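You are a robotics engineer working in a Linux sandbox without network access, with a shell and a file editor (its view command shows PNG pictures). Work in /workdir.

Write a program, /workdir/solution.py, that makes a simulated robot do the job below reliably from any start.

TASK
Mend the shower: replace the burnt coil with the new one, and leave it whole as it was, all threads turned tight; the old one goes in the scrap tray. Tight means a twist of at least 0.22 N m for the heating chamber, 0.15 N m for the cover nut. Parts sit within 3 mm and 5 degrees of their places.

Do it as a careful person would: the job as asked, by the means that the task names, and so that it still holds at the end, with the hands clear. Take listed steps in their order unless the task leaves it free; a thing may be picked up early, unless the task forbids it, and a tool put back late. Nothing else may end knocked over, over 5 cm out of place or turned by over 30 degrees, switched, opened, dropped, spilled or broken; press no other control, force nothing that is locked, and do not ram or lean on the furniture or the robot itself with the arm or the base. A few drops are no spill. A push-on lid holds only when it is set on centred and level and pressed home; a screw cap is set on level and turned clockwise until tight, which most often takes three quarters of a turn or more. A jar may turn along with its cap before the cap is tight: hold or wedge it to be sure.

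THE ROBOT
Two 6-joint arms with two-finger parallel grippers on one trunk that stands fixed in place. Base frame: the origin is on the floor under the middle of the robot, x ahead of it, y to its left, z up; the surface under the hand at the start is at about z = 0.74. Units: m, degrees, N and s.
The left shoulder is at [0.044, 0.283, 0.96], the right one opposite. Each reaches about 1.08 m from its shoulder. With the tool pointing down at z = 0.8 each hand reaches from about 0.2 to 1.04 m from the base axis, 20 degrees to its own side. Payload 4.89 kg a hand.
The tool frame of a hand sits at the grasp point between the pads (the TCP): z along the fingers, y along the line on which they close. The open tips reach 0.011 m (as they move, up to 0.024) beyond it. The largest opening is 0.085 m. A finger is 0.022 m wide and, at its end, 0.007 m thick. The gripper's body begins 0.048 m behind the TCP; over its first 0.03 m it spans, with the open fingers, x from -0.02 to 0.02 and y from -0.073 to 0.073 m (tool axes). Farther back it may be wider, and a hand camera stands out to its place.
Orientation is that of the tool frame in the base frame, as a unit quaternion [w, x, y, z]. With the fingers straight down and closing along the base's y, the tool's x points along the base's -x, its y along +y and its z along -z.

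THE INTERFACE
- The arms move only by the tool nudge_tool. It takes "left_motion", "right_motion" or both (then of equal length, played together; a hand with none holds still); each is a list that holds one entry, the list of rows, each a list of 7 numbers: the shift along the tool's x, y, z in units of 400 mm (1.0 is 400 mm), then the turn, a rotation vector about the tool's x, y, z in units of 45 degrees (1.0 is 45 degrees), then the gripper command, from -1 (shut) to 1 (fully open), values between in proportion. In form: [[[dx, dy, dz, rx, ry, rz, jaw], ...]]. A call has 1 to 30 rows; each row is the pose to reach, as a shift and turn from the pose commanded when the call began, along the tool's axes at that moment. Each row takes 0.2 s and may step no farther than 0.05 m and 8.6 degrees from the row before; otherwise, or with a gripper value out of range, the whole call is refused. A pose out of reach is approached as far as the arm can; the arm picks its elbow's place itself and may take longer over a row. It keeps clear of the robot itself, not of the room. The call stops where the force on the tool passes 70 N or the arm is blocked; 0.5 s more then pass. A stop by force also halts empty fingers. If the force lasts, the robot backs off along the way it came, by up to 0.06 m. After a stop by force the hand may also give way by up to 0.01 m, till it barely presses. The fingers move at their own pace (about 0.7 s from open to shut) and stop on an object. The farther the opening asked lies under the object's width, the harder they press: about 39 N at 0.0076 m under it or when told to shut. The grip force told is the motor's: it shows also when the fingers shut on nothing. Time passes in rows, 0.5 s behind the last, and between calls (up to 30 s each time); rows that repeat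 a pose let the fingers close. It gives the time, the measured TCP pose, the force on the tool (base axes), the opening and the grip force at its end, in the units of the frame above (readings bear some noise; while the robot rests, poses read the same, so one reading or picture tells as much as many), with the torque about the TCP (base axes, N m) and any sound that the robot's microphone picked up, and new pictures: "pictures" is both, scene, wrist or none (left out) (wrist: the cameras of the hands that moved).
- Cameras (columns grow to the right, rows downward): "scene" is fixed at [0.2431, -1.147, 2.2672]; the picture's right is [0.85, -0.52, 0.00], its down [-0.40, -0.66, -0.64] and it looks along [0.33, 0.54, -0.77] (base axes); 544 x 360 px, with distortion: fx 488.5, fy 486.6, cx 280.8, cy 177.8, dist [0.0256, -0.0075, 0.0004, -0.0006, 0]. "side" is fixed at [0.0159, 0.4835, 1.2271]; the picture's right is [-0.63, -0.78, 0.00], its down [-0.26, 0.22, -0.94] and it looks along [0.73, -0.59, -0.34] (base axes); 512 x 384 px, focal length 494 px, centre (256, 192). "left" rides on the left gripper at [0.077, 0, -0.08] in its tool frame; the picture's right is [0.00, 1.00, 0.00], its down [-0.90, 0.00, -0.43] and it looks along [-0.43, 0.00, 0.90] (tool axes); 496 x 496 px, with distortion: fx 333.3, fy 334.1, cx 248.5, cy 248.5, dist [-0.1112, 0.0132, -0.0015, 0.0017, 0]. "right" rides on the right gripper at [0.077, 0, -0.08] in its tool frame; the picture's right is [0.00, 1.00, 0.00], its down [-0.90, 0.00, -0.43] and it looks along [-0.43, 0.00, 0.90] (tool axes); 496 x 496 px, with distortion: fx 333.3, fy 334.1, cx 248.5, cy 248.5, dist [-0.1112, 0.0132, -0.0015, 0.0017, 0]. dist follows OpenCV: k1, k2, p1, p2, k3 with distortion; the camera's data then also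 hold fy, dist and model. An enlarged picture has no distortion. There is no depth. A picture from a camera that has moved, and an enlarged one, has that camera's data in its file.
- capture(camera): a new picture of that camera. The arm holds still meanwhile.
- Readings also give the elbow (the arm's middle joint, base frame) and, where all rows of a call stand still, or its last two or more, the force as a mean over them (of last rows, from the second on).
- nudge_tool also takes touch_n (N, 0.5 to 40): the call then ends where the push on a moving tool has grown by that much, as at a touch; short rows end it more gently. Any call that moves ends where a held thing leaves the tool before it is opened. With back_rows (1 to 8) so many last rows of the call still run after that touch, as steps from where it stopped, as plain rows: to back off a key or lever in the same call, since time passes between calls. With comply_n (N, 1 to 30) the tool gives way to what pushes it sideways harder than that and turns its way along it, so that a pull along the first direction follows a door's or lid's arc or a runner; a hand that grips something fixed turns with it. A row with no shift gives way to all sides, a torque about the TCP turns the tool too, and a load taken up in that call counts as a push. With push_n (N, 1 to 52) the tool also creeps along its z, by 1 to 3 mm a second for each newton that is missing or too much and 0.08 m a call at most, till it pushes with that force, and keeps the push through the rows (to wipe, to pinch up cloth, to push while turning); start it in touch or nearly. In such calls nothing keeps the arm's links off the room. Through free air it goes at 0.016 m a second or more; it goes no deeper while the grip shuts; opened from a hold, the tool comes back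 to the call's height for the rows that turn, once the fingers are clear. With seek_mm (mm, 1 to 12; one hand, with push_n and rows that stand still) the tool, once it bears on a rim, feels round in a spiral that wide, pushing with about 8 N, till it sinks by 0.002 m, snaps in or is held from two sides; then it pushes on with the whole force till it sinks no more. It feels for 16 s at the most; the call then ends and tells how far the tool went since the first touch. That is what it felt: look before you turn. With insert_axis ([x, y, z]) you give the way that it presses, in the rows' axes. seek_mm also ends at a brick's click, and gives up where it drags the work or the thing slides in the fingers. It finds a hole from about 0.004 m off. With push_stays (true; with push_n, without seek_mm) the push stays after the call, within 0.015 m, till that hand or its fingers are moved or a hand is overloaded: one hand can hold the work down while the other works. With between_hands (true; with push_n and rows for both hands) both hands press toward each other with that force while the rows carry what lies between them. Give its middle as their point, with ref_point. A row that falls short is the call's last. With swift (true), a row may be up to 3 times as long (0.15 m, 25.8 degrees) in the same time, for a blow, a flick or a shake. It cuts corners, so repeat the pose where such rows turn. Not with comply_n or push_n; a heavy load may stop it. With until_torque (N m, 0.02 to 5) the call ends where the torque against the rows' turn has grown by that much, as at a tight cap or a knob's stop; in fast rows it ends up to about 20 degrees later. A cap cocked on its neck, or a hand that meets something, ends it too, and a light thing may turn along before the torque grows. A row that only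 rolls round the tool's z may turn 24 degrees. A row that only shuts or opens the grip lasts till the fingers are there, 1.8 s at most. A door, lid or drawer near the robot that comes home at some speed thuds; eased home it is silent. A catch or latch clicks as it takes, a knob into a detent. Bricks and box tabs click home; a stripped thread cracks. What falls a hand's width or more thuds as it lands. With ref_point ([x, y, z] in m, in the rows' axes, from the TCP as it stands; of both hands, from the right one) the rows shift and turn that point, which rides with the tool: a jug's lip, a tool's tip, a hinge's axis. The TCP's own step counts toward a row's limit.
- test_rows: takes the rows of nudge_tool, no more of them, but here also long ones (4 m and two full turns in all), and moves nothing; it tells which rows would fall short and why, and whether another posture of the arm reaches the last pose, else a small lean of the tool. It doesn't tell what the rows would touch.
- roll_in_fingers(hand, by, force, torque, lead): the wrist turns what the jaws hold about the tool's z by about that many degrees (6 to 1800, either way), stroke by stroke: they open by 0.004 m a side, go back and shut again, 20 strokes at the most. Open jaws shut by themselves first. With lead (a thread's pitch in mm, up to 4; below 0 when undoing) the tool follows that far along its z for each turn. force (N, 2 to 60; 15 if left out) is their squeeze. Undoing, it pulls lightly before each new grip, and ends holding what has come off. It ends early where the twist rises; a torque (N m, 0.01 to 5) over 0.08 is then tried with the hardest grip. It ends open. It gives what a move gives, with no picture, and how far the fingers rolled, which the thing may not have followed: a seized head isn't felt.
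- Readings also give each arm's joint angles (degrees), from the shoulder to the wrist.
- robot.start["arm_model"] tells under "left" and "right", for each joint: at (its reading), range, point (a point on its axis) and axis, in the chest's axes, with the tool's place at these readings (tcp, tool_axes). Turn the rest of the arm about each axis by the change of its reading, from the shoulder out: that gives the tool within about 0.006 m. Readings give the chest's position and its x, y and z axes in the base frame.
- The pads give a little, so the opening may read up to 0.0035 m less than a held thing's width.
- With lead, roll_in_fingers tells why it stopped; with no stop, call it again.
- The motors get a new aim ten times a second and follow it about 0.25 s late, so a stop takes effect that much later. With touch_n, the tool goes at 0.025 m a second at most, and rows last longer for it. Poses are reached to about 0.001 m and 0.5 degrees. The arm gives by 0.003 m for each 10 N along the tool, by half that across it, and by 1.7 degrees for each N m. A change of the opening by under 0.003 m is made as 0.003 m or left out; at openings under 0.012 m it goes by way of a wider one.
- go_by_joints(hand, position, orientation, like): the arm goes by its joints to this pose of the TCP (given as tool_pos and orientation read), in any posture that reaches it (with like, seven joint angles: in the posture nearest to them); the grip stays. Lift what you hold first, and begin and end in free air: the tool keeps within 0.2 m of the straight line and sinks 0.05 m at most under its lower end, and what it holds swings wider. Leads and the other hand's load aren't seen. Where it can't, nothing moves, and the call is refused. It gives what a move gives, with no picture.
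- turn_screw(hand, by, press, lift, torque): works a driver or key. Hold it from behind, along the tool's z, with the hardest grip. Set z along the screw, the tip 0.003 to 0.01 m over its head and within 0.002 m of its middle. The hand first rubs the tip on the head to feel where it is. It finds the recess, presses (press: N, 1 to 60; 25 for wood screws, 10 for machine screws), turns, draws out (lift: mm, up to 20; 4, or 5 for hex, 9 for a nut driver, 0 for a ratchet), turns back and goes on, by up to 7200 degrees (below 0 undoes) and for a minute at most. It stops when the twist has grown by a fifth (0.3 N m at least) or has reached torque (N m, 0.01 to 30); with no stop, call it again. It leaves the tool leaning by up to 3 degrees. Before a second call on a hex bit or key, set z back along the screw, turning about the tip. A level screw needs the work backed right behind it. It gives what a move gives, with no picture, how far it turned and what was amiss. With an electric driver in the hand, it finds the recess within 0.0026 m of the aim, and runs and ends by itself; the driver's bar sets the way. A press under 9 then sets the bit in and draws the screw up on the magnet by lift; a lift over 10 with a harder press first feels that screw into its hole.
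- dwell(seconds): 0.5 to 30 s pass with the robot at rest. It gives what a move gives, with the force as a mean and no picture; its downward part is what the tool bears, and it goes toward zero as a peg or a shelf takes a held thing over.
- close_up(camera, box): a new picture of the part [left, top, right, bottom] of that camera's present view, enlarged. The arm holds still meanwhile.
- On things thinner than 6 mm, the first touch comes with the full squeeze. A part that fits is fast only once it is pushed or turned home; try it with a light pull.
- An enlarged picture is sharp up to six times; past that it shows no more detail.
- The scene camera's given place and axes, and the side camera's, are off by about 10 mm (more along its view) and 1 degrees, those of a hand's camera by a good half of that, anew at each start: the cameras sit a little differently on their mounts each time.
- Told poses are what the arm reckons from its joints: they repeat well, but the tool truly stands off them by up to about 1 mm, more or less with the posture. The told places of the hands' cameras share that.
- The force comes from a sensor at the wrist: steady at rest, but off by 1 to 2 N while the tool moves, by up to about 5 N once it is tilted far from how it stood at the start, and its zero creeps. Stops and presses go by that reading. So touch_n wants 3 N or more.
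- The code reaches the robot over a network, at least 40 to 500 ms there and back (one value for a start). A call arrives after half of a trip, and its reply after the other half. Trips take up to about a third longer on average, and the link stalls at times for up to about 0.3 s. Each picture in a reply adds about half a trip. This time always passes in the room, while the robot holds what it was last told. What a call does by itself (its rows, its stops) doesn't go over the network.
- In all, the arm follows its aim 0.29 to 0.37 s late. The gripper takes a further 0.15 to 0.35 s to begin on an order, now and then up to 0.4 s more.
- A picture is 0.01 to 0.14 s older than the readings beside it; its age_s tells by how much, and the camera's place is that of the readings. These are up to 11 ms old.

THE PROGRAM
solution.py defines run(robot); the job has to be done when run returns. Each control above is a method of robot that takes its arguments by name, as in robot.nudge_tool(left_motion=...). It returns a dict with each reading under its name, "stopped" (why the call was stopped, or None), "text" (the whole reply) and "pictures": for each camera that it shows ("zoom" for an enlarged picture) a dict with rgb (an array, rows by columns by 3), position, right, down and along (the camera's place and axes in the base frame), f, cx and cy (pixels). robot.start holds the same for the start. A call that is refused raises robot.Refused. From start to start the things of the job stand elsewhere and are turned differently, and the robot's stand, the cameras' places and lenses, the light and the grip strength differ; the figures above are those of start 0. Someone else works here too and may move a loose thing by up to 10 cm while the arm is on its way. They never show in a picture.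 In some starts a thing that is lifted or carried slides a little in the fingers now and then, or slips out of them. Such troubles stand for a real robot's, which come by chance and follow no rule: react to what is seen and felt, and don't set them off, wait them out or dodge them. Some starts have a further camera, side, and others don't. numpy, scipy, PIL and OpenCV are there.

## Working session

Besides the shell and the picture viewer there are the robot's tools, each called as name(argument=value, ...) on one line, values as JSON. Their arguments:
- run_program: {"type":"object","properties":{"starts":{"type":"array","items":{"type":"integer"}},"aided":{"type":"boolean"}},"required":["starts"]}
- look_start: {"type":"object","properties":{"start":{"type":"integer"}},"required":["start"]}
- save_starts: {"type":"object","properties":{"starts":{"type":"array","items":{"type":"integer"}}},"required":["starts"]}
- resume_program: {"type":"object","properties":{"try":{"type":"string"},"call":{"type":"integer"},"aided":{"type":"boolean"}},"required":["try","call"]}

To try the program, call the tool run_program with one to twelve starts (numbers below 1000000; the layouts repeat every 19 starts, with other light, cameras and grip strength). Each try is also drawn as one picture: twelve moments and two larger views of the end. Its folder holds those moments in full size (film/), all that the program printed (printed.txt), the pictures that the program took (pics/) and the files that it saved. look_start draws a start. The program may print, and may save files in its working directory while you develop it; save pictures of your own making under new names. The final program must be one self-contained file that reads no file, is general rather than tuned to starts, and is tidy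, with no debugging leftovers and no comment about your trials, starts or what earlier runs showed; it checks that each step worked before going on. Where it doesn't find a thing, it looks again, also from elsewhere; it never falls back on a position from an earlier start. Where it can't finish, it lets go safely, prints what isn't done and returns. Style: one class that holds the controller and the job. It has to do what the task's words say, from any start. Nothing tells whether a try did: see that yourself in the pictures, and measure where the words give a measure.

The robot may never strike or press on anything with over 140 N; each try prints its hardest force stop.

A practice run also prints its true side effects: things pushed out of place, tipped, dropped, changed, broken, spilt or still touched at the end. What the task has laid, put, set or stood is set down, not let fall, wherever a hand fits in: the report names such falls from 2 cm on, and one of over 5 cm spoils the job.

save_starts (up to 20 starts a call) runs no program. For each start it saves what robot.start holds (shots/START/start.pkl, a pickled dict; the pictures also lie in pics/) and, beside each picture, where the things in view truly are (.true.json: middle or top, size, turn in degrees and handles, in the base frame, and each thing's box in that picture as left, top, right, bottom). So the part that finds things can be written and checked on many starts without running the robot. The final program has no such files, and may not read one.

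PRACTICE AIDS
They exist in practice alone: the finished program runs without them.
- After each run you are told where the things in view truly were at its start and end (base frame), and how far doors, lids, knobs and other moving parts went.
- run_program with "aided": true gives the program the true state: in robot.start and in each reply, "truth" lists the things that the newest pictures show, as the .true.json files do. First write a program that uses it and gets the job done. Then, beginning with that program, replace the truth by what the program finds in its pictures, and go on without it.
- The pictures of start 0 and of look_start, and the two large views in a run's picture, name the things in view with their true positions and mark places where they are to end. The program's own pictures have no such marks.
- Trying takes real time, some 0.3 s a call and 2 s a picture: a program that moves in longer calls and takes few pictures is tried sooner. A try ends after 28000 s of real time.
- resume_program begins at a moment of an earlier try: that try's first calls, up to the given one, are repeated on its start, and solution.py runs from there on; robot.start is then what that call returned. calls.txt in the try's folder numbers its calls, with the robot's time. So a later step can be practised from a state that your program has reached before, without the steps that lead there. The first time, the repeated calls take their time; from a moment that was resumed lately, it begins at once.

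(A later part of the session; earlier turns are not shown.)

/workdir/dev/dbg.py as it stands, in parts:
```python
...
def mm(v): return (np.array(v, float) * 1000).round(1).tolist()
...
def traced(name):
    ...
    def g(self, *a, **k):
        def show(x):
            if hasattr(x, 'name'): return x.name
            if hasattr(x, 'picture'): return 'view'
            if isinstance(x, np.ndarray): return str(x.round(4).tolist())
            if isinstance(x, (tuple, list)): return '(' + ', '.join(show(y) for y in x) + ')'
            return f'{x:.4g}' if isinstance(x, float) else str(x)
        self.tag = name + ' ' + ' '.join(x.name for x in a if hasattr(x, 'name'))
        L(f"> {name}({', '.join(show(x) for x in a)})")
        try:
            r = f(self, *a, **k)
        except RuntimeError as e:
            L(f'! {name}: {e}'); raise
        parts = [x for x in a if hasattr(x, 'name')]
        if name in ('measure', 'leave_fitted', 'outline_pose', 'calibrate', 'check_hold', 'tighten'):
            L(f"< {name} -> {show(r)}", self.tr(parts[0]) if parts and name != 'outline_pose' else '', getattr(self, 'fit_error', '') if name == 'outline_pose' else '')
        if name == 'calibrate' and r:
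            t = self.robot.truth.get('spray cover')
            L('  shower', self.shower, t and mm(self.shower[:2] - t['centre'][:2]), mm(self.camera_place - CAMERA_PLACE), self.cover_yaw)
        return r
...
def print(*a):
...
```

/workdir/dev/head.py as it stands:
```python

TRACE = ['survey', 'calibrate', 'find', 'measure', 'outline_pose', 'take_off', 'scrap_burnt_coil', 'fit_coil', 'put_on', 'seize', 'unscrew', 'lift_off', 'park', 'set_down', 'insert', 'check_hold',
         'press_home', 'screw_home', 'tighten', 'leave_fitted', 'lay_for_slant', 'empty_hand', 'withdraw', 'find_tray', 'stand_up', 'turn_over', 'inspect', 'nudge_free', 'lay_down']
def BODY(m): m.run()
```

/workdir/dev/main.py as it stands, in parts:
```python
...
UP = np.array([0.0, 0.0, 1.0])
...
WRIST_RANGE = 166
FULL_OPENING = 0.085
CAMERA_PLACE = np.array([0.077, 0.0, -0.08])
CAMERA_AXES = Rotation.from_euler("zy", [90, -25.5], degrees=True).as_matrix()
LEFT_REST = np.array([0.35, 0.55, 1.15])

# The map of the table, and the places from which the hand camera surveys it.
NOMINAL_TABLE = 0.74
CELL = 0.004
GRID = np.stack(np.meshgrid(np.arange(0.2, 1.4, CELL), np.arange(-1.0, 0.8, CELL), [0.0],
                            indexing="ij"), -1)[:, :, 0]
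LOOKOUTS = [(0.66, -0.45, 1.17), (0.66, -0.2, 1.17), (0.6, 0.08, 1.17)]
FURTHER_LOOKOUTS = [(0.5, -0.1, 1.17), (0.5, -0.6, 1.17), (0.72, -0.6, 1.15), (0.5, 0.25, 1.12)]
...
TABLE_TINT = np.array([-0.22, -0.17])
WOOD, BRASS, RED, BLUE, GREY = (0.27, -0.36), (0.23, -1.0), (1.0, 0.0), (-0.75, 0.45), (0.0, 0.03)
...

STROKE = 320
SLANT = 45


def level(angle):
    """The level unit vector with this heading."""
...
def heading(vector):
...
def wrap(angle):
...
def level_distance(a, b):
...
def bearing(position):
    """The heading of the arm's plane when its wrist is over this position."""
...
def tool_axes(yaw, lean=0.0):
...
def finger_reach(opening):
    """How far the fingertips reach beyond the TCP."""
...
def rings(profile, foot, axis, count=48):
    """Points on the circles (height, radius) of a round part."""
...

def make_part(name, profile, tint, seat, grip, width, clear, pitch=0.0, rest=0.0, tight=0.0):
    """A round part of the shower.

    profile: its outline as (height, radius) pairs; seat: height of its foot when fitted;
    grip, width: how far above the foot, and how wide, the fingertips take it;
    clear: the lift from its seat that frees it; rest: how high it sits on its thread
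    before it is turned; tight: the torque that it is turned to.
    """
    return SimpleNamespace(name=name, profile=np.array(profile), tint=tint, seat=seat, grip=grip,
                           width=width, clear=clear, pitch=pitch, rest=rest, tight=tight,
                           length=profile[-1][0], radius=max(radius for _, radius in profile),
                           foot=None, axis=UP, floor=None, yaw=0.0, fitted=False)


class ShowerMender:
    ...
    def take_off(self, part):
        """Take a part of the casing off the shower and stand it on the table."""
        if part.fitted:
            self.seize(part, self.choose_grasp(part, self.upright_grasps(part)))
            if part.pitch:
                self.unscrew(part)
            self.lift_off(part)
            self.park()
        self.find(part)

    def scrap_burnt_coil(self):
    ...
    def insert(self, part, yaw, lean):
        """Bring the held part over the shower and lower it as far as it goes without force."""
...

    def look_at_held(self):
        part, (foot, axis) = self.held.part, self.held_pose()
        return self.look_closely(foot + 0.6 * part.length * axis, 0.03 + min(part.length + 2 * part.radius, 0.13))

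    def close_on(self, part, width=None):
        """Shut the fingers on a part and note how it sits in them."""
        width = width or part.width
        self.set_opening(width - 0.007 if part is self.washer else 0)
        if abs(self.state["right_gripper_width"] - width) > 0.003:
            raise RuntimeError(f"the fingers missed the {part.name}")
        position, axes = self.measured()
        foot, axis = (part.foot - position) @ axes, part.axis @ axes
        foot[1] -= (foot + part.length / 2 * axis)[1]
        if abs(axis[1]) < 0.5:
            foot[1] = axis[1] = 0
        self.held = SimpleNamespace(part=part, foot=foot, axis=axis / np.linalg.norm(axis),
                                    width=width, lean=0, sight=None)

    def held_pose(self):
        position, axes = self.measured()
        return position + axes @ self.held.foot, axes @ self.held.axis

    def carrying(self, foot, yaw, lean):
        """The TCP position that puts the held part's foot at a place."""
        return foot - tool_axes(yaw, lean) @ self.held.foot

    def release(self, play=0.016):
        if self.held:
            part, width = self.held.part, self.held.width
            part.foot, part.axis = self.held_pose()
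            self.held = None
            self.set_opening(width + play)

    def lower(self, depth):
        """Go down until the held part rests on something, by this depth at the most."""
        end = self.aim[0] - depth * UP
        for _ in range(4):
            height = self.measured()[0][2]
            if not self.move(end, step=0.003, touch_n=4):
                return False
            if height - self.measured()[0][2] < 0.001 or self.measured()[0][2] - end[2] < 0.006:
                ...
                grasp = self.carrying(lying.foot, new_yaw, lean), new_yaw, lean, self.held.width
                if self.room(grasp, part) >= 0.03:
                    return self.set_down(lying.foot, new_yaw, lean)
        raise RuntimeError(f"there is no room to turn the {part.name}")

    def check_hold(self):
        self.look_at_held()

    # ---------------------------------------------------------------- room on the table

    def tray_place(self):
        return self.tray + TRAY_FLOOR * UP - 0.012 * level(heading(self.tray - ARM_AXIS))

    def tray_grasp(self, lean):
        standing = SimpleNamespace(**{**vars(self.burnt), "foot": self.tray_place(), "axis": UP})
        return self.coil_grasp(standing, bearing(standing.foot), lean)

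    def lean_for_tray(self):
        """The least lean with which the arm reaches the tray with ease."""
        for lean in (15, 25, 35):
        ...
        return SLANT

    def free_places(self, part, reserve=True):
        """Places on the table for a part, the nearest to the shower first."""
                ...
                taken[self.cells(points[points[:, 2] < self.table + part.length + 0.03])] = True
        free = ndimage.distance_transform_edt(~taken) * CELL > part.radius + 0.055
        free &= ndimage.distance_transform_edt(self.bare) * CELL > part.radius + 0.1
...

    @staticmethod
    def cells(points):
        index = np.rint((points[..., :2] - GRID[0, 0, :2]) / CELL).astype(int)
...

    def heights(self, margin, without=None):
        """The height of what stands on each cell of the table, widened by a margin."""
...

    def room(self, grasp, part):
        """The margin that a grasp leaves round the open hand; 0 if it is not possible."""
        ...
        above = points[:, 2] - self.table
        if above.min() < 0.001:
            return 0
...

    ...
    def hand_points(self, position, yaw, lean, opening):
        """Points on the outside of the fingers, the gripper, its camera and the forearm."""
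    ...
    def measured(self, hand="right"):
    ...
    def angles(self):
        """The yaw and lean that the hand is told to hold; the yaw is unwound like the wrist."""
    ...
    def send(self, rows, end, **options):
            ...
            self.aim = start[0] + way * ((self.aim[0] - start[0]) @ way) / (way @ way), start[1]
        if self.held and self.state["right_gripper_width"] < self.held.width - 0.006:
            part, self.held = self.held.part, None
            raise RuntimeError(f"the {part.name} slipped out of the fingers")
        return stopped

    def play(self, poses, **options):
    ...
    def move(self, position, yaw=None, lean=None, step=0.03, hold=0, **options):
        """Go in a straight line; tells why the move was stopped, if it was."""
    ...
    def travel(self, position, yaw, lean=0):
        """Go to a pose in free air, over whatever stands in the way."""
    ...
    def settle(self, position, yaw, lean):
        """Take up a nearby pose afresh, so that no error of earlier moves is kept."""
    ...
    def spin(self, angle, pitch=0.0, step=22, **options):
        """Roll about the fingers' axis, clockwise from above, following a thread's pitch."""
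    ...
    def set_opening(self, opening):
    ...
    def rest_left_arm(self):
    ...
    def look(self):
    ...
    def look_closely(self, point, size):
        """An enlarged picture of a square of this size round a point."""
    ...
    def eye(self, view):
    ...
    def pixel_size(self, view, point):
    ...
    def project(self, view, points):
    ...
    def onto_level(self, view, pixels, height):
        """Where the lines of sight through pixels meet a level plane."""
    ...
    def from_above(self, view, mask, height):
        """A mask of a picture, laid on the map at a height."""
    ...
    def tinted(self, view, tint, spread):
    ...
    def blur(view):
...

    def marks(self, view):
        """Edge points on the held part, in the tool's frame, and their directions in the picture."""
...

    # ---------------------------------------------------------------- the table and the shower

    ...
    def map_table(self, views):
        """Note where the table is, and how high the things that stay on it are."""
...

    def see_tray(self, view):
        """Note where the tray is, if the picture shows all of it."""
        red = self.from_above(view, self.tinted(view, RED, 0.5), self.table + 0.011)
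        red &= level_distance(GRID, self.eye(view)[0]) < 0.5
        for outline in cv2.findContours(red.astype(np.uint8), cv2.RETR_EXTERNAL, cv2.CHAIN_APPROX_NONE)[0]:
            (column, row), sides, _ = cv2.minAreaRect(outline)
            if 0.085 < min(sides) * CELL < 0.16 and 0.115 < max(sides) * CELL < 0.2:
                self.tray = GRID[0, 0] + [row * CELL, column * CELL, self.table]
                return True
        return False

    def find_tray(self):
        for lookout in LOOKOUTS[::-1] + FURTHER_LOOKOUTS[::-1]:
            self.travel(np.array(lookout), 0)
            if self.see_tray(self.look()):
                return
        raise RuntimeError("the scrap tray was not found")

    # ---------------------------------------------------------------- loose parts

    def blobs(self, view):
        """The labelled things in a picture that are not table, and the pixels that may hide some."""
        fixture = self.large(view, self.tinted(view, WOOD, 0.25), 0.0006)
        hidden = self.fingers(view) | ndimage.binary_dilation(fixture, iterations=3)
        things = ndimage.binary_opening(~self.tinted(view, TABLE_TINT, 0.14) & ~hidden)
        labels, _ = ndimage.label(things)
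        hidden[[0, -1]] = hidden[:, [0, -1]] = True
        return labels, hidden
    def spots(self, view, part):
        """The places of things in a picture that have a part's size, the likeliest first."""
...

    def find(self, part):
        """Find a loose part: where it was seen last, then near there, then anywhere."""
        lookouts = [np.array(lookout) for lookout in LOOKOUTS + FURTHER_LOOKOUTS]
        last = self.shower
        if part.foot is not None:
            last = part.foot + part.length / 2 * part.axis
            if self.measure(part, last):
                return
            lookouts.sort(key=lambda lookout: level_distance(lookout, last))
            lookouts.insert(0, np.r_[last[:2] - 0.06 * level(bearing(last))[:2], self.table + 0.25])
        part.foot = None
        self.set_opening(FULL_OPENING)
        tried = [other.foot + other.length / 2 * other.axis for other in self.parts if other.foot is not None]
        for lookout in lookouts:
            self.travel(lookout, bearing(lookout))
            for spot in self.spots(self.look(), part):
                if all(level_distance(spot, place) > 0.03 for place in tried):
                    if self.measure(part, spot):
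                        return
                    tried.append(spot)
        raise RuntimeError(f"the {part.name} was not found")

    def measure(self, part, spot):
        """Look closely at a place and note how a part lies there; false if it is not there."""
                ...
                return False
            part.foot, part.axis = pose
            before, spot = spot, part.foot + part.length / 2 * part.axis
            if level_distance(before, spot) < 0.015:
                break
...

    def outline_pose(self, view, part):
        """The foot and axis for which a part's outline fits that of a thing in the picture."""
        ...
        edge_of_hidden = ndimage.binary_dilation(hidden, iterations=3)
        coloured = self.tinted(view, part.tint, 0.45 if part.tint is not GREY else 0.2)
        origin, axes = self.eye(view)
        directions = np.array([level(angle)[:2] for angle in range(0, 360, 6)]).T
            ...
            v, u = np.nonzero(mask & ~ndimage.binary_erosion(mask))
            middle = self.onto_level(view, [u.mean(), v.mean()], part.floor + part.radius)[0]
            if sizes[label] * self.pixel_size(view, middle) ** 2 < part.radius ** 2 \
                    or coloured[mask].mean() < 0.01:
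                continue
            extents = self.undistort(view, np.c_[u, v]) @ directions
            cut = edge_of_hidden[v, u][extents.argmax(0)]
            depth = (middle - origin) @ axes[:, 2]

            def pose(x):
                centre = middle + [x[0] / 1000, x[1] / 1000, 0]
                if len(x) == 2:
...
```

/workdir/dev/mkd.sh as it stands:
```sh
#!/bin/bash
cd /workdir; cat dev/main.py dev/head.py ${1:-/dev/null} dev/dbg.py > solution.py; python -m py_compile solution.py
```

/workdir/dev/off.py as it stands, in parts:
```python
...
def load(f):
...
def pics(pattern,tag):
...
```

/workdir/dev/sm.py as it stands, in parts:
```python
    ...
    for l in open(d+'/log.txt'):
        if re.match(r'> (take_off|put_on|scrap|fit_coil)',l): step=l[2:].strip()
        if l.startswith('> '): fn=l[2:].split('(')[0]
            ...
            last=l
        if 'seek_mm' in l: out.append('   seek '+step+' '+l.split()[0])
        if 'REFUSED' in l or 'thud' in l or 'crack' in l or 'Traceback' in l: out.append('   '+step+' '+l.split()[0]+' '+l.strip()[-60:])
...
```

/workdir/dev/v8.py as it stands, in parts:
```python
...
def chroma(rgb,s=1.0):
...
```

View /workdir/dev/v.png

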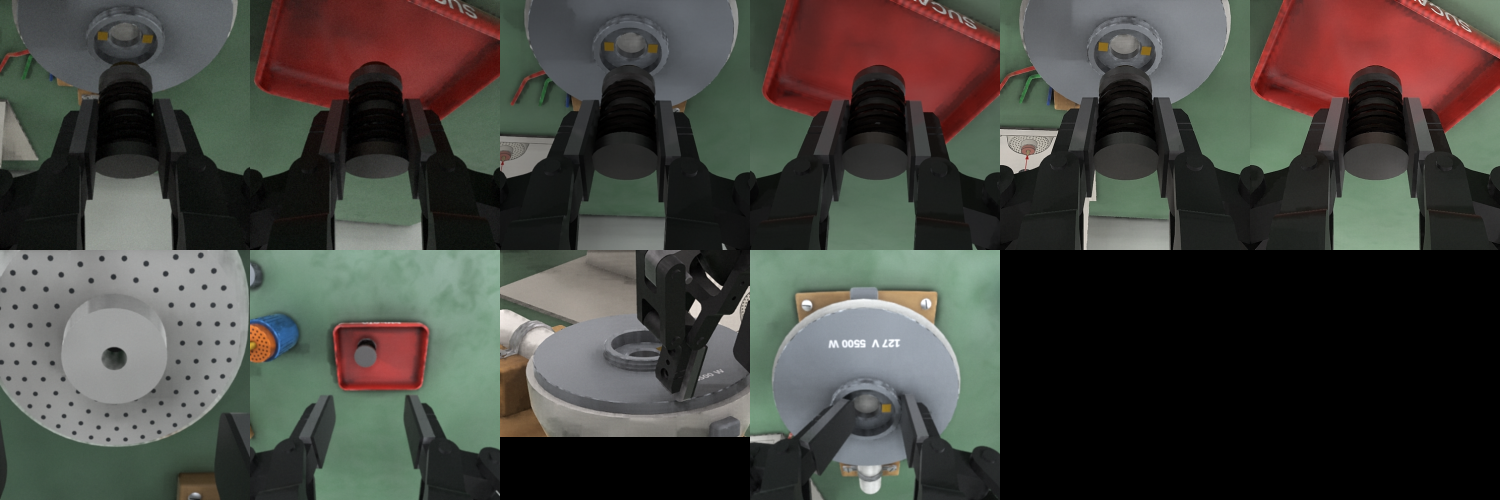

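```bash
cd /workdir; cp dev/main.py dev/main_v1.py; python - <<'E'
p='dev/main.py'; s=open(p).read()
def between(a,b): return s[s.index(a):s.index(b)]
def rep(a,b):
    global s
    assert s.count(a)==1,(s.count(a),a)
    s=s.replace(a,b)

rep(between("def make_part(","    # ---------------------------------------------------------------- room on the table"),'''def make_part(name, profile, tint, seat, grip, width, clear, lean=0, rest=0.0, pitch=0.0,
              tight=0.0, snaps=False):
    """A round part of the shower.

    profile: its outline as (height, radius) pairs; seat: height of its foot when fitted;
    grip, width, lean: how far above the foot, how wide and at what lean the fingers take it;
    clear: the lift from its seat that frees it; rest: how high it sits before it is turned or
    pressed home; tight: the torque that it is turned to.
    """
    return SimpleNamespace(
        name=name, profile=np.array(profile), tint=tint, seat=seat, grip=grip, width=width,
        clear=clear, lean=lean, rest=rest, pitch=pitch, tight=tight, snaps=snaps,
        length=profile[-1][0], radius=max(radius for _, radius in profile),
        foot=None, axis=UP, floor=None, yaw=0.0, mounted=True, slides=0)


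def placed(part, foot, axis=UP):
    """A part as it would be at another place."""
    return SimpleNamespace(**{**vars(part), "foot": foot, "axis": axis})


def middle(part):
    return part.foot + part.length / 2 * part.axis


class ShowerMender:
    """The controller of the right arm, its perception, and the job."""

    def __init__(self, robot):
        self.robot = robot
        self.state = dict(robot.start)
        self.aim = self.measured()
        self.opening = FULL_OPENING
        self.lens = robot.start["pictures"]["right"]
        self.camera_place, self.camera_axes = CAMERA_PLACE, CAMERA_AXES
        self.white = np.zeros(2)
        self.table = NOMINAL_TABLE
        self.bare = self.fixed = None
        self.shower = self.tray = self.held = None
        self.cover_yaw = 0.0

        self.nut = make_part(
            "cover nut", [(0, 0.016), (0.02, 0.016)], GREY,
            seat=0.171, grip=0.008, width=0.0315, clear=0.012,
            rest=0.0075, pitch=0.00125, tight=0.3)
        self.washer = make_part(
            "rubber washer", [(0, 0.0175), (0.008, 0.0175)], RED,
            seat=0.163, grip=0.0058, width=0.035, clear=0.02)
        self.cover = make_part(
            "spray cover", [(0, 0.064), (0.04, 0.063), (0.074, 0.052), (0.0741, 0.02),
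                            (0.087, 0.02)], GREY,
            seat=0.076, grip=0.0815, width=0.04, clear=0.107, lean=10)
        self.chamber = make_part(
            "heating chamber", [(0, 0.0265), (0.058, 0.0265), (0.07, 0.022), (0.0701, 0.004),
                                (0.108, 0.004)], BLUE,
            seat=0.075, grip=0.05, width=0.0525, clear=0.044,
            rest=0.005, pitch=0.0025, tight=0.45)
        self.burnt, self.coil = (make_part(
            name, [(0, 0.0085), (0.0069, 0.0085), (0.007, 0.0135), (0.051, 0.0135)], tint,
            seat=0.068, grip=0.031, width=0.0267, clear=0.015, lean=SLANT,
            rest=0.0022, snaps=True) for name, tint in (("burnt coil", GREY), ("new coil", BRASS)))
        self.coil.mounted = False
        self.casing = [self.nut, self.washer, self.cover, self.chamber]
        self.parts = self.casing + [self.burnt, self.coil]

    # ---------------------------------------------------------------- the job

    def run(self):
        steps = [("survey the table", self.survey), ("find the new coil", self.find, self.coil)]
        steps += [(f"take off the {part.name}", self.take_off, part) for part in self.casing]
        steps += [("scrap the burnt coil", self.scrap_burnt_coil),
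                  ("fit the new coil", self.fit_coil)]
        steps += [(f"fit the {part.name}", self.put_on, part) for part in self.casing[::-1]]
        try:
            self.rest_left_arm()
            while steps:
                self.persist(*steps[0][1:])
                steps.pop(0)
            print("The shower is mended.")
        except (RuntimeError, self.robot.Refused) as trouble:
            print(f"Stopped: {trouble}. Not done: {', '.join(step[0] for step in steps)}.")
        self.withdraw()

    def persist(self, step, *arguments):
        """Do a step; after trouble, empty the hand and begin the step again."""
        for tries_left in range(TRIES - 1, -1, -1):
            try:
                self.empty_hand()
                return step(*arguments)
            except RuntimeError as trouble:
                if not tries_left:
                    raise
                print(f"Trying again: {trouble}.")

    def empty_hand(self):
        if self.held and not self.held.part.mounted:
            self.park()
        self.release()

    def withdraw(self):
        try:
            self.persist(self.travel, RIGHT_REST, 0)
        except (RuntimeError, self.robot.Refused) as trouble:
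            print(f"The hand could not withdraw: {trouble}.")

    def take_off(self, part):
        """Put a part on the table if it is on the shower, and see how it lies there."""
        if part.mounted:
            self.dismount(part, part.lean)
            self.park()
        self.find(part)

    def scrap_burnt_coil(self):
        part = self.burnt
        if self.find_tray() and not part.mounted:
            part.foot = None
            return
        if part.mounted:
            self.dismount(part, self.lean_for_tray())
        else:
            self.find(part)
            self.pick_up(part)
        for _ in range(3):
            place, lean = self.tray_place(), self.resting_lean()
            self.travel(self.resting(place + 0.06 * UP, bearing(place), lean), bearing(place), lean)
            if self.see_tray(self.look()) is None:
                self.find_tray()
            if level_distance(place, self.tray_place()) < 0.012:
                break
        self.set_down(self.tray_place(), bearing(place))
        if not self.find_tray():
            raise RuntimeError("the burnt coil is not in the tray")
        part.foot = None

    def fit_coil(self):
        """Take the lying coil at a slant, so that a turn of the wrist stands it up."""
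        part = self.coil
        for _ in range(4):
            self.take_off(part)
            standing = part.axis[2] > 0.7
            grasp = (self.grasp(part, bearing(part.foot), SLANT) if standing
                     else self.grasp(part, heading(part.axis), -SLANT))
            if self.room(grasp, part) >= 0.012:
                self.seize(part, grasp)
                return self.mount(part, bearing(self.shower))
            self.pick_up(part)
            self.park()
        raise RuntimeError("the new coil does not lie so that it can be stood up")

    def put_on(self, part):
        """Put a part of the casing back on the shower."""
        self.take_off(part)
        self.pick_up(part)
        yaw = bearing(self.shower)
        if part.pitch:
            yaw += STROKE / 2
        elif part is self.cover:
            as_it_was = wrap(2 * (self.angles()[0] + self.cover_yaw - part.yaw - yaw)) / 2
            yaw += np.clip(as_it_was, -35, 35)
        self.mount(part, yaw)

    # ---------------------------------------------------------------- work on the shower

    def seat(self, part):
        return self.shower + part.seat * UP

    def over_seat(self, part):
        return self.seat(part) + (part.clear + 0.018) * UP

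    def gap(self, part):
        """How far above its seat the held part is."""
        return self.held_pose()[0][2] - self.seat(part)[2]

    def suppose_mounted(self, part):
        part.foot, part.axis, part.mounted = self.seat(part), UP, True

    def dismount(self, part, lean):
        self.suppose_mounted(part)
        yaw = bearing(self.shower) - (STROKE / 2 if part.pitch else 0)
        self.seize(part, self.grasp(part, yaw, lean))
        if part.pitch:
            self.unscrew(part)
        self.learn_hold()
        self.lift_off(part)
        self.has_slid()

    def lift_off(self, part):
        rise = self.over_seat(part)[2] - self.held_pose()[0][2]
        options = {"step": 0.003} if part.snaps else {"step": 0.005, "touch_n": 15}
        if self.move(self.aim[0] + rise * UP, **options):
            raise RuntimeError(f"the {part.name} does not come off")
        part.mounted = False

    def mount(self, part, yaw):
        """Bring the held part over the shower, lower it into its place and make it fast."""
        position = self.carrying(self.over_seat(part), yaw, part.lean)
        self.travel(position, yaw, part.lean)
        self.settle(position, yaw, part.lean)
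        if part.slides < 3 and self.has_slid():
            part.slides += 1
            raise RuntimeError(f"the {part.name} has slid in the fingers")
        part.mounted = True
        if not self.feel_into_place(part):
            self.lift_off(part)
            raise RuntimeError(f"the {part.name} does not go into its place")
        if part.pitch:
            self.screw_home(part)
        if part.snaps:
            self.press_home(part)
        self.release()
        self.suppose_mounted(part)

    def feel_into_place(self, part):
        for seeks_left in (2, 1, 0):
            self.lower(self.gap(part) - part.rest + 0.004)
            if not seeks_left or self.gap(part) - part.rest < SEATED:
                break
            self.play([self.aim] * 3, push_n=6, seek_mm=5, insert_axis=(-self.aim[1][2]).tolist())
        return abs(self.gap(part) - part.rest) < SEATED

    def press_home(self, part):
        """Press a coil into its socket until it snaps in."""
        for _ in range(16):
            self.move(self.aim[0] - 0.002 * UP, hold=2)
            if "snap" in self.state["text"]:
                return
            if self.state["right_ft_force"][2] > 54:
                break
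        raise RuntimeError(f"the {part.name} does not snap in")

    def unscrew(self, part):
        """Undo the held part stroke by stroke until a light pull lifts it."""
        for _ in range(12):
            self.spin(-STROKE, part.pitch)
            position, height = self.aim[0], self.measured()[0][2]
            self.move(position + 0.004 * UP, step=0.002)
            if self.measured()[0][2] - height > 0.0027:
                return
            self.move(position)
            self.regrip(part, STROKE)
        raise RuntimeError(f"the {part.name} does not unscrew")

    def screw_home(self, part):
        """Turn the held part down its thread, and then slowly on to its torque."""
        self.move(np.append(self.shower[:2], self.measured()[0][2] - 0.001), self.angles()[0], 0)
        for _ in range(12):
            firm = self.spin(self.wrist_room(), part.pitch, step=18, until_torque=part.tight / 3)
            if firm and self.tighten(part):
                break
            self.regrip(part, self.wrist_room() - STROKE)
        else:
            raise RuntimeError(f"the {part.name} does not turn tight")
        if self.gap(part) > 0.0028:
            raise RuntimeError(f"the {part.name} is tight short of its seat")

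    def tighten(self, part):
        """Turn on in small steps; true once the part's torque has been read twice."""
        if self.wrist_room() < 80:
            self.regrip(part, -100)
        reached = 0
        for _ in range(16):
            self.spin(5, part.pitch)
            reached += self.state["right_ft_torque"][2] >= part.tight
            if reached == 2:
                return True
        return False

    def wrist_room(self):
        """How far the wrist may still turn clockwise."""
        return STROKE / 2 - self.state["right_joint angles"][-1]

    def regrip(self, part, angle):
        position = np.append(self.shower[:2], self.aim[0][2])
        self.release(0.012)
        self.move(position, self.angles()[0], 0)
        self.spin(angle)
        self.close_on(part, part.width)

    # ---------------------------------------------------------------- taking and setting down

    @staticmethod
    def grasp(part, yaw, lean):
        """The grasp (position, yaw, lean, width) across a part at its gripping height."""
        depth = finger_reach(part.width) - 0.004
        position = part.foot + part.grip * part.axis - depth * tool_axes(yaw, lean)[:, 2]
        return position, yaw, lean, part.width

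    def standing_grasps(self, part):
        yaw = bearing(part.foot)
        if part is self.cover:
            yaw += wrap(2 * (bearing(self.shower) + part.yaw - self.cover_yaw - yaw)) / 2
        leans = (self.lean_for_tray(), 0) if part.snaps else (part.lean,)
        return [self.grasp(part, yaw + turn, lean)
                for lean in leans for turn in (0, 30, -30, 60, -60, 90, -90, 130, -130)]

    @staticmethod
    def lying_grasps(part):
        """Grasps across a lying part, and by its ends."""
        grasps = []
        for width, turns in ((part.width, (0, 180)), (part.length, (90, -90))):
            for lean in (0, 15, -15, 30, -30):
                sine, cosine = np.sin(np.radians(abs(lean))), np.cos(np.radians(lean))
                depth = (part.radius - 0.0035 - 0.011 * sine) / cosine - finger_reach(width)
                for yaw in heading(part.axis) + np.array(turns):
                    position = middle(part) + depth * tool_axes(yaw, lean)[:, 2]
                    grasps.append((position, yaw, lean, width))
        return grasps

    def pick_up(self, part):
        """Seize a loose part with the first of the grasps that leave the hand the most room."""
        grasps = self.standing_grasps(part) if part.axis[2] > 0.7 else self.lying_grasps(part)
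        rooms = [self.room(grasp, part) for grasp in grasps]
        if not max(rooms):
            raise RuntimeError(f"there is no room to take the {part.name}")
        self.seize(part, grasps[int(np.argmax(rooms))])

    def seize(self, part, grasp):
        """Come down on a part and grip it.  On the shower it may sit higher than its seat."""
        position, yaw, lean, width = grasp
        top = rings(part.profile, part.foot, part.axis)[:, 2].max() + part.mounted * part.clear
        above = position + min(top + 0.015 + finger_reach(width) - position[2], 0.08) * UP
        self.set_opening(width + 0.018)
        self.travel(above, yaw, lean)
        self.settle(above, yaw, lean)
        for _ in range(2):
            if not self.move(position, step=0.005, touch_n=6):
                break
        short = self.measured()[0][2] - position[2]
        if short > 0.003:
            self.move(self.measured()[0] + 0.0015 * UP)
            if not part.mounted:
                raise RuntimeError(f"something is in the way at the {part.name}")
            part.foot = part.foot + (short + 0.0015) * UP
        self.close_on(part, width)
        if not part.mounted:
            self.learn_hold()

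    def close_on(self, part, width):
        """Shut the fingers on a part and note how it sits in them."""
        self.set_opening(width - 0.007 if part is self.washer else 0)
        if not -GIVE < self.state["right_gripper_width"] - width < 0.003:
            self.set_opening(width + 0.018)
            part.mounted = False
            raise RuntimeError(f"the fingers missed the {part.name}")
        position, axes = self.measured()
        foot, axis = (part.foot - position) @ axes, part.axis @ axes
        foot[1] -= (foot + part.length / 2 * axis)[1]
        if abs(axis[1]) < 0.5:
            foot[1] = axis[1] = 0
        self.held = SimpleNamespace(part=part, foot=foot, axis=axis / np.linalg.norm(axis),
                                    width=width, marks=None)

    def held_pose(self):
        position, axes = self.measured()
        return position + axes @ self.held.foot, axes @ self.held.axis

    def carrying(self, foot, yaw, lean):
        """The TCP position that puts the held part's foot at a place."""
        return foot - tool_axes(yaw, lean) @ self.held.foot

    def resting_lean(self):
        """The lean at which the held part stands, or else lies flat.  The new coil always lies."""
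        x, y, z = self.held.axis
        if abs(y) > 0.5:
            return self.angles()[1]
        standing = np.degrees(np.arctan2(-x, -z))
        if abs(standing) < 52 and self.held.part is not self.coil:
            return standing
        return wrap(2 * standing + 180) / 2

    def resting(self, place, yaw, lean):
        """The TCP position at which the held part rests on a place."""
        part, axis = self.held.part, tool_axes(yaw, lean) @ self.held.axis
        if axis[2] < 0.7:
            place = place + part.radius * UP - part.length / 2 * axis
        return self.carrying(place, yaw, lean)

    def release(self, play=0.016):
        if self.held:
            part, width = self.held.part, self.held.width
            part.foot, part.axis = self.held_pose()
            self.held = None
            self.set_opening(width + play)

    def note_drop(self):
        """Reckon with a part that has left the fingers: it is somewhere below them."""
        part = self.held.part
        part.foot, part.axis = self.held_pose()
        self.held = None
        part.mounted = level_distance(part.foot, self.shower) < 0.02
        if part.mounted:
            self.suppose_mounted(part)
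        else:
            part.foot[2] = self.table
        raise RuntimeError(f"the {part.name} slipped out of the fingers")

    def lower(self, depth):
        """Go down until the held part rests on something, by this depth at the most."""
        end = self.aim[0] - depth * UP
        for _ in range(4):
            height = self.measured()[0][2]
            if not self.move(end, step=0.003, touch_n=4):
                return False
            if height - self.measured()[0][2] < 0.001 or self.measured()[0][2] - end[2] < 0.006:
                break
        return True

    def set_down(self, place, yaw):
        part = self.held.part
        for looks_left in (2, 1, 0):
            lean = self.resting_lean()
            self.travel(self.resting(place + 0.025 * UP, yaw, lean), yaw, lean)
            if not (looks_left and self.has_slid()):
                break
        if not self.lower(0.035):
            raise RuntimeError(f"nothing bears the {part.name}")
        self.release()
        if part.axis[2] > 0.7 and abs(part.foot[2] - place[2]) < 0.0015:
            part.floor = part.foot[2]

    def park(self):
        """Set the held part down on a free piece of the table.

        The new coil is laid so that it can be taken at a slant from there.
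        """
        part, lean = self.held.part, self.resting_lean()
        lying = heading(tool_axes(0, lean) @ self.held.axis)
        for place in self.free_places(part):
            yaws = [bearing(place)]
            if part is self.coil:
                yaws = [bearing(place) + turn - lying for turn in (0, 30, -30, 60, -60)
                        if self.fit_for_slant(part, place, bearing(place) + turn)]
            for yaw in yaws:
                grasp = self.resting(place, yaw, lean), yaw, lean, self.held.width
                if self.room(grasp, part, lowest=-0.005) >= 0.03:
                    return self.set_down(place, yaw)
        raise RuntimeError(f"there is no room for the {part.name}")

    def fit_for_slant(self, part, place, yaw):
        lying = placed(part, place + part.radius * UP - part.length / 2 * level(yaw), level(yaw))
        return self.room(self.grasp(lying, yaw, -SLANT), part) >= 0.03

''')

rep(between("    def tray_grasp(self, lean):","    def lean_for_tray"),'''    def tray_grasp(self, lean):
        place = self.tray_place()
        return self.grasp(placed(self.burnt, place), bearing(place), lean)

''')
rep(between("    def free_places(","        free = ndimage.distance_transform_edt(~taken)"),'''    def free_places(self, part):
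        """Places on the table for a part, the nearest to the shower first.

        The casing keeps out of the way of the leaning hand at the tray and at the socket.
        """
        taken = self.heights(0, part) > 0
        taken |= level_distance(GRID, self.tray) < 0.07
        for other in self.parts:
            if other is not part and other.foot is not None and not other.mounted:
                taken |= level_distance(GRID, middle(other)) < other.radius + 0.04
        if part in self.casing:
            socket = placed(self.coil, self.seat(self.coil))
            for grasp in (self.tray_grasp(SLANT), self.grasp(socket, bearing(self.shower), SLANT)):
                points = self.hand_points(*grasp)
                taken[self.cells(points[points[:, 2] < self.table + part.length + 0.03])] = True
''')
s=s.replace("if part in self.casing:","if not part.snaps:")
rep("def room(self, grasp, part):","def room(self, grasp, part, lowest=0.001):")
rep("if above.min() < 0.001:","if above.min() < lowest:")
rep('''        if self.held and self.state["right_gripper_width"] < self.held.width - 0.006:
            part, self.held = self.held.part, None
            raise RuntimeError(f"the {part.name} slipped out of the fingers")
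''','''        if self.held and ("left the tool" in (stopped or "")
                          or self.state["right_gripper_width"] < self.held.width - GIVE):
            self.note_drop()
''')
rep("FULL_OPENING = 0.085\n","FULL_OPENING = 0.085\nGIVE = 0.005  # how far the opening may read under the width of a held part\n")
rep("LEFT_REST = np.array([0.35, 0.55, 1.15])\n","LEFT_REST, RIGHT_REST = np.array([0.35, 0.55, 1.15]), np.array([0.5, -0.4, 1.15])\n")
rep("STROKE = 320\nSLANT = 45\n","""# The work.
STROKE = 320  # the wrist's turn between two grips on a thread
SLANT = 45  # the lean at which a coil is put in its socket
SEATED = 0.0025  # how near to its expected height a part must come to be in its place
TRIES = 8
""")

rep(between("    def marks(self, view):","    # ---------------------------------------------------------------- the table and the shower"),'''    def look_at_held(self):
        part, (foot, axis) = self.held.part, self.held_pose()
        size = 0.03 + min(part.length + 2 * part.radius, 0.13)
        return self.look_closely(foot + 0.6 * part.length * axis, size)

    def learn_hold(self):
        self.held.marks = self.marks(self.look_at_held())

    def marks(self, view):
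        """Edge points on the held part, in the tool's frame, and their directions in a picture."""
        part, (foot, axis) = self.held.part, self.held_pose()
        corners = np.vstack([(0, 0), part.profile, (part.length, 0)])
        surface = rings(np.linspace(corners[:-1], corners[1:], 40).reshape(-1, 2), foot, axis, 200)
        origin, axes = self.eye(view)
        edges = self.edges(view)
        depth = np.ones(edges.shape, np.float32)
        np.minimum.at(depth, self.indices(view, surface), (surface - origin) @ axes[:, 2])
        depth = ndimage.minimum_filter(depth, int(0.003 / self.pixel_size(view, foot)))
        v, u = np.nonzero((depth < 1) & (np.abs(edges) > 0.4))
        some = np.linspace(0, len(u) - 1, min(len(u), 500)).astype(int)
        u, v = u[some], v[some]
        rays = np.c_[self.undistort(view, np.c_[u, v]), np.ones(len(u))]
        return (rays * depth[v, u, None]) @ self.camera_axes.T + self.camera_place, edges[v, u]

    def has_slid(self):
        """Look whether the held part has moved in the fingers, and if so note how it sits now."""
        held, view = self.held, self.look_at_held()
        points, directions = held.marks
        width = 1.3 * self.blur(view)
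        edges = ndimage.gaussian_filter(self.edges(view), width) * 2.5 * width
        pivot = held.foot + held.part.grip * held.axis
        shifts = np.array([(x, 0, z) for x in range(-12, 13) for z in range(-4, 17)]) / 1000
        tilts = np.arange(-24, 25, 3)
        turns = Rotation.from_euler("y", tilts[:, None], degrees=True).as_matrix()
        scores = []
        for turn in turns:
            moved = (points - pivot) @ turn.T + pivot + shifts[:, None]
            seen = edges[self.indices(view, moved @ view.axes.T + view.position)]
            scores.append((seen @ directions.conj()).real / np.sum(np.abs(directions) ** 2))
        scores = np.array(scores)
        unmoved = scores[tilts == 0][0, np.abs(shifts).max(1) < 0.0011].max()
        self.slide_scores = unmoved, scores.max()
        if scores.max() < max(1.4 * unmoved, 0.2):
            return False
        tilt, shift = np.unravel_index(scores.argmax(), scores.shape)
        held.foot = turns[tilt] @ (held.foot - pivot) + pivot + shifts[shift]
        held.axis = turns[tilt] @ held.axis
        held.marks = self.marks(view)
        return True

''')
rep('''    @staticmethod
    def undistort(''','''    def indices(self, view, points):
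        """The rows and columns of the pixels nearest to where points are seen."""
        limits = np.array(view.chroma.shape[1::-1]) - 1
        pixels = np.rint(np.clip(self.project(view, points), 0, limits)).astype(int)
        return pixels[..., 1], pixels[..., 0]

    @staticmethod
    def undistort(''')
rep('''            if part.fitted:
                part.foot = self.seat(part)
        if not any(self.see_tray(view) for view in views[::-1]):
            self.tray = None
        self.map_table(views)
        if self.tray is None:
            self.find_tray()
''','''            if part.mounted:
                self.suppose_mounted(part)
        self.map_table(views)
        if all(self.see_tray(view) is None for view in views[::-1]):
            self.find_tray()
''')
rep(between("    def see_tray(","    # ---------------------------------------------------------------- loose parts"),'''    def see_tray(self, view):
        """Note where the tray is and tell whether something is in it; None if it is not in view."""
        red = self.from_above(view, self.tinted(view, RED, 0.5), self.table + 0.011)
        red &= level_distance(GRID, self.eye(view)[0]) < 0.5
        outlines, _ = cv2.findContours(np.uint8(red), cv2.RETR_EXTERNAL, cv2.CHAIN_APPROX_NONE)
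        for outline in outlines:
            (column, row), sides, _ = cv2.minAreaRect(outline)
            if 0.085 < min(sides) * CELL < 0.16 and 0.115 < max(sides) * CELL < 0.2:
                self.tray = GRID[0, 0] + [row * CELL, column * CELL, self.table]
                inside = cv2.fillConvexPoly(np.uint8(0 * red), cv2.convexHull(outline), 1)
                inside = ndimage.binary_erosion(inside, iterations=3)
                return bool(np.sum(inside & ~red) * CELL ** 2 > 0.0003)
        return None

    def find_tray(self):
        """Look for the tray, and tell whether something is in it."""
        lookouts = [np.array(lookout) for lookout in LOOKOUTS[::-1] + FURTHER_LOOKOUTS[::-1]]
        if self.tray is not None:
            lookouts.insert(0, self.tray - 0.12 * level(bearing(self.tray)) + 0.25 * UP)
        for lookout in lookouts:
            self.travel(lookout, bearing(lookout))
            filled = self.see_tray(self.look())
            if filled is not None:
                return filled
        raise RuntimeError("the scrap tray was not found")

''')
rep(between("    def find(self, part):","    def measure("),'''    def find(self, part):
        """Find a loose part: where it was seen last, then near there, then anywhere."""
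        lookouts = [np.array(lookout) for lookout in LOOKOUTS + FURTHER_LOOKOUTS]
        if part.foot is not None:
            last = middle(part)
            if self.measure(part, last):
                return
            lookouts.sort(key=lambda lookout: level_distance(lookout, last))
            lookouts.insert(0, np.r_[(last - 0.06 * level(bearing(last)))[:2], self.table + 0.25])
        part.foot = None
        tried = []
        for lookout in lookouts:
            self.travel(lookout, bearing(lookout))
            for spot in self.spots(self.look(), part):
                known = [middle(other) for other in self.parts if other.foot is not None]
                if all(level_distance(spot, place) > 0.02 for place in tried + known):
                    if self.measure(part, spot):
                        return
                    tried.append(spot)
        part.mounted = True
        raise RuntimeError(f"the {part.name} was not found")

''')
rep("            before, spot = spot, part.foot + part.length / 2 * part.axis\n","            before, spot = spot, middle(part)\n")
rep('''            part.foot, part.axis = pose
''','''            (part.foot, part.axis), part.mounted = pose, False
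''')
rep('''            middle = self.onto_level(view, [u.mean(), v.mean()], part.floor + part.radius)[0]
            if sizes[label] * self.pixel_size(view, middle) ** 2 < part.radius ** 2 \\
                    or coloured[mask].mean() < 0.01:
                continue
''','''            guess = self.onto_level(view, [u.mean(), v.mean()], part.floor + part.radius)[0]
            small = sizes[label] * self.pixel_size(view, guess) ** 2 < part.radius ** 2
            if small or not self.looks_like(view, mask, part):
                continue
''')
rep("            depth = (middle - origin) @ axes[:, 2]","            depth = (guess - origin) @ axes[:, 2]")
rep("centre = middle + [x[0] / 1000","centre = guess + [x[0] / 1000")
rep("        coloured = self.tinted(view, part.tint, 0.45 if part.tint is not GREY else 0.2)\n","")
rep('''    def outline_pose(''','''    def looks_like(self, view, mask, part):
        """Whether a thing has a part's colour.  The coils are told apart by their brightness."""
        if not part.snaps:
            return self.tinted(view, part.tint, 0.2 if part.tint is GREY else 0.45)[mask].mean() > 0.1
        brightness = view.picture["rgb"].mean(2)
        table = np.median(brightness[self.tinted(view, TABLE_TINT, 0.14)])
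        return (np.percentile(brightness[mask], 60) < table) == (part is self.burnt)

    def outline_pose(''')
open(p,'w').write(s)
E
grep -n "fitted\|coil_grasp\|check_hold" dev/main.py
sed -i "s/'check_hold',/'has_slid', 'dismount', 'mount', 'pick_up', 'feel_into_place',/" dev/head.py
python - <<'E'
p='/workdir/dev/dbg.py'; s=open(p).read()
s=s.replace("'check_hold', 'tighten'):","'has_slid', 'tighten', 'mount', 'find_tray', 'feel_into_place'):")
s=s.replace("if name == 'outline_pose' else '')","if name == 'outline_pose' else np.round(self.slide_scores, 2) if name == 'has_slid' else mm(self.gap(a[0])) if name == 'feel_into_place' else '')")
open(p,'w').write(s)
p='/workdir/dev/sm.py'; s=open(p).read()
s=s.replace("re.match(r'> (take_off|put_on|scrap|fit_coil)',l): step=l[2:].strip()","re.match(r'> (take_off|put_on|scrap|fit_coil)',l) and not (l.startswith('> take_off') and step[:3] in ('put','fit','scr')): step=l[2:].strip()")
s=s.replace("        if 'seek_mm' in l","        if l.startswith('< has_slid -> True'): out.append('   '+step+l[1:].rstrip())\n        if 'seek_mm' in l")
open(p,'w').write(s)
E
cat > dev/t8.py <<'E'
from off import *
for f in pics('018_start2[056]','outline_pose'): pass
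for f in pics('018_start*','measure'):
    m,v=load(f); name=v.tag[8:]; part=[p for p in m.parts if p.name==name][0]
    if part is m.cover: continue
    r=m.outline_pose(v,part); o=[p.name for p in m.parts if p is not part and p is not m.cover and m.outline_pose(v,p)]
    if not r or o: print(f[-22:],name,bool(r),o)
E
python dev/t8.py; dev/mkd.sh
```

```text
112:    profile: its outline as (height, radius) pairs; seat: height of its foot when fitted;
s/018_start23/p151.pkl heating chamber True ['cover nut']
s/018_start23/p204.pkl heating chamber True ['cover nut']
s/018_start26/p019.pkl new coil False []
s/018_start31/p091.pkl rubber washer False []
s/018_start33/p145.pkl heating chamber True ['rubber washer']
s/018_start33/p199.pkl heating chamber True ['rubber washer']
```

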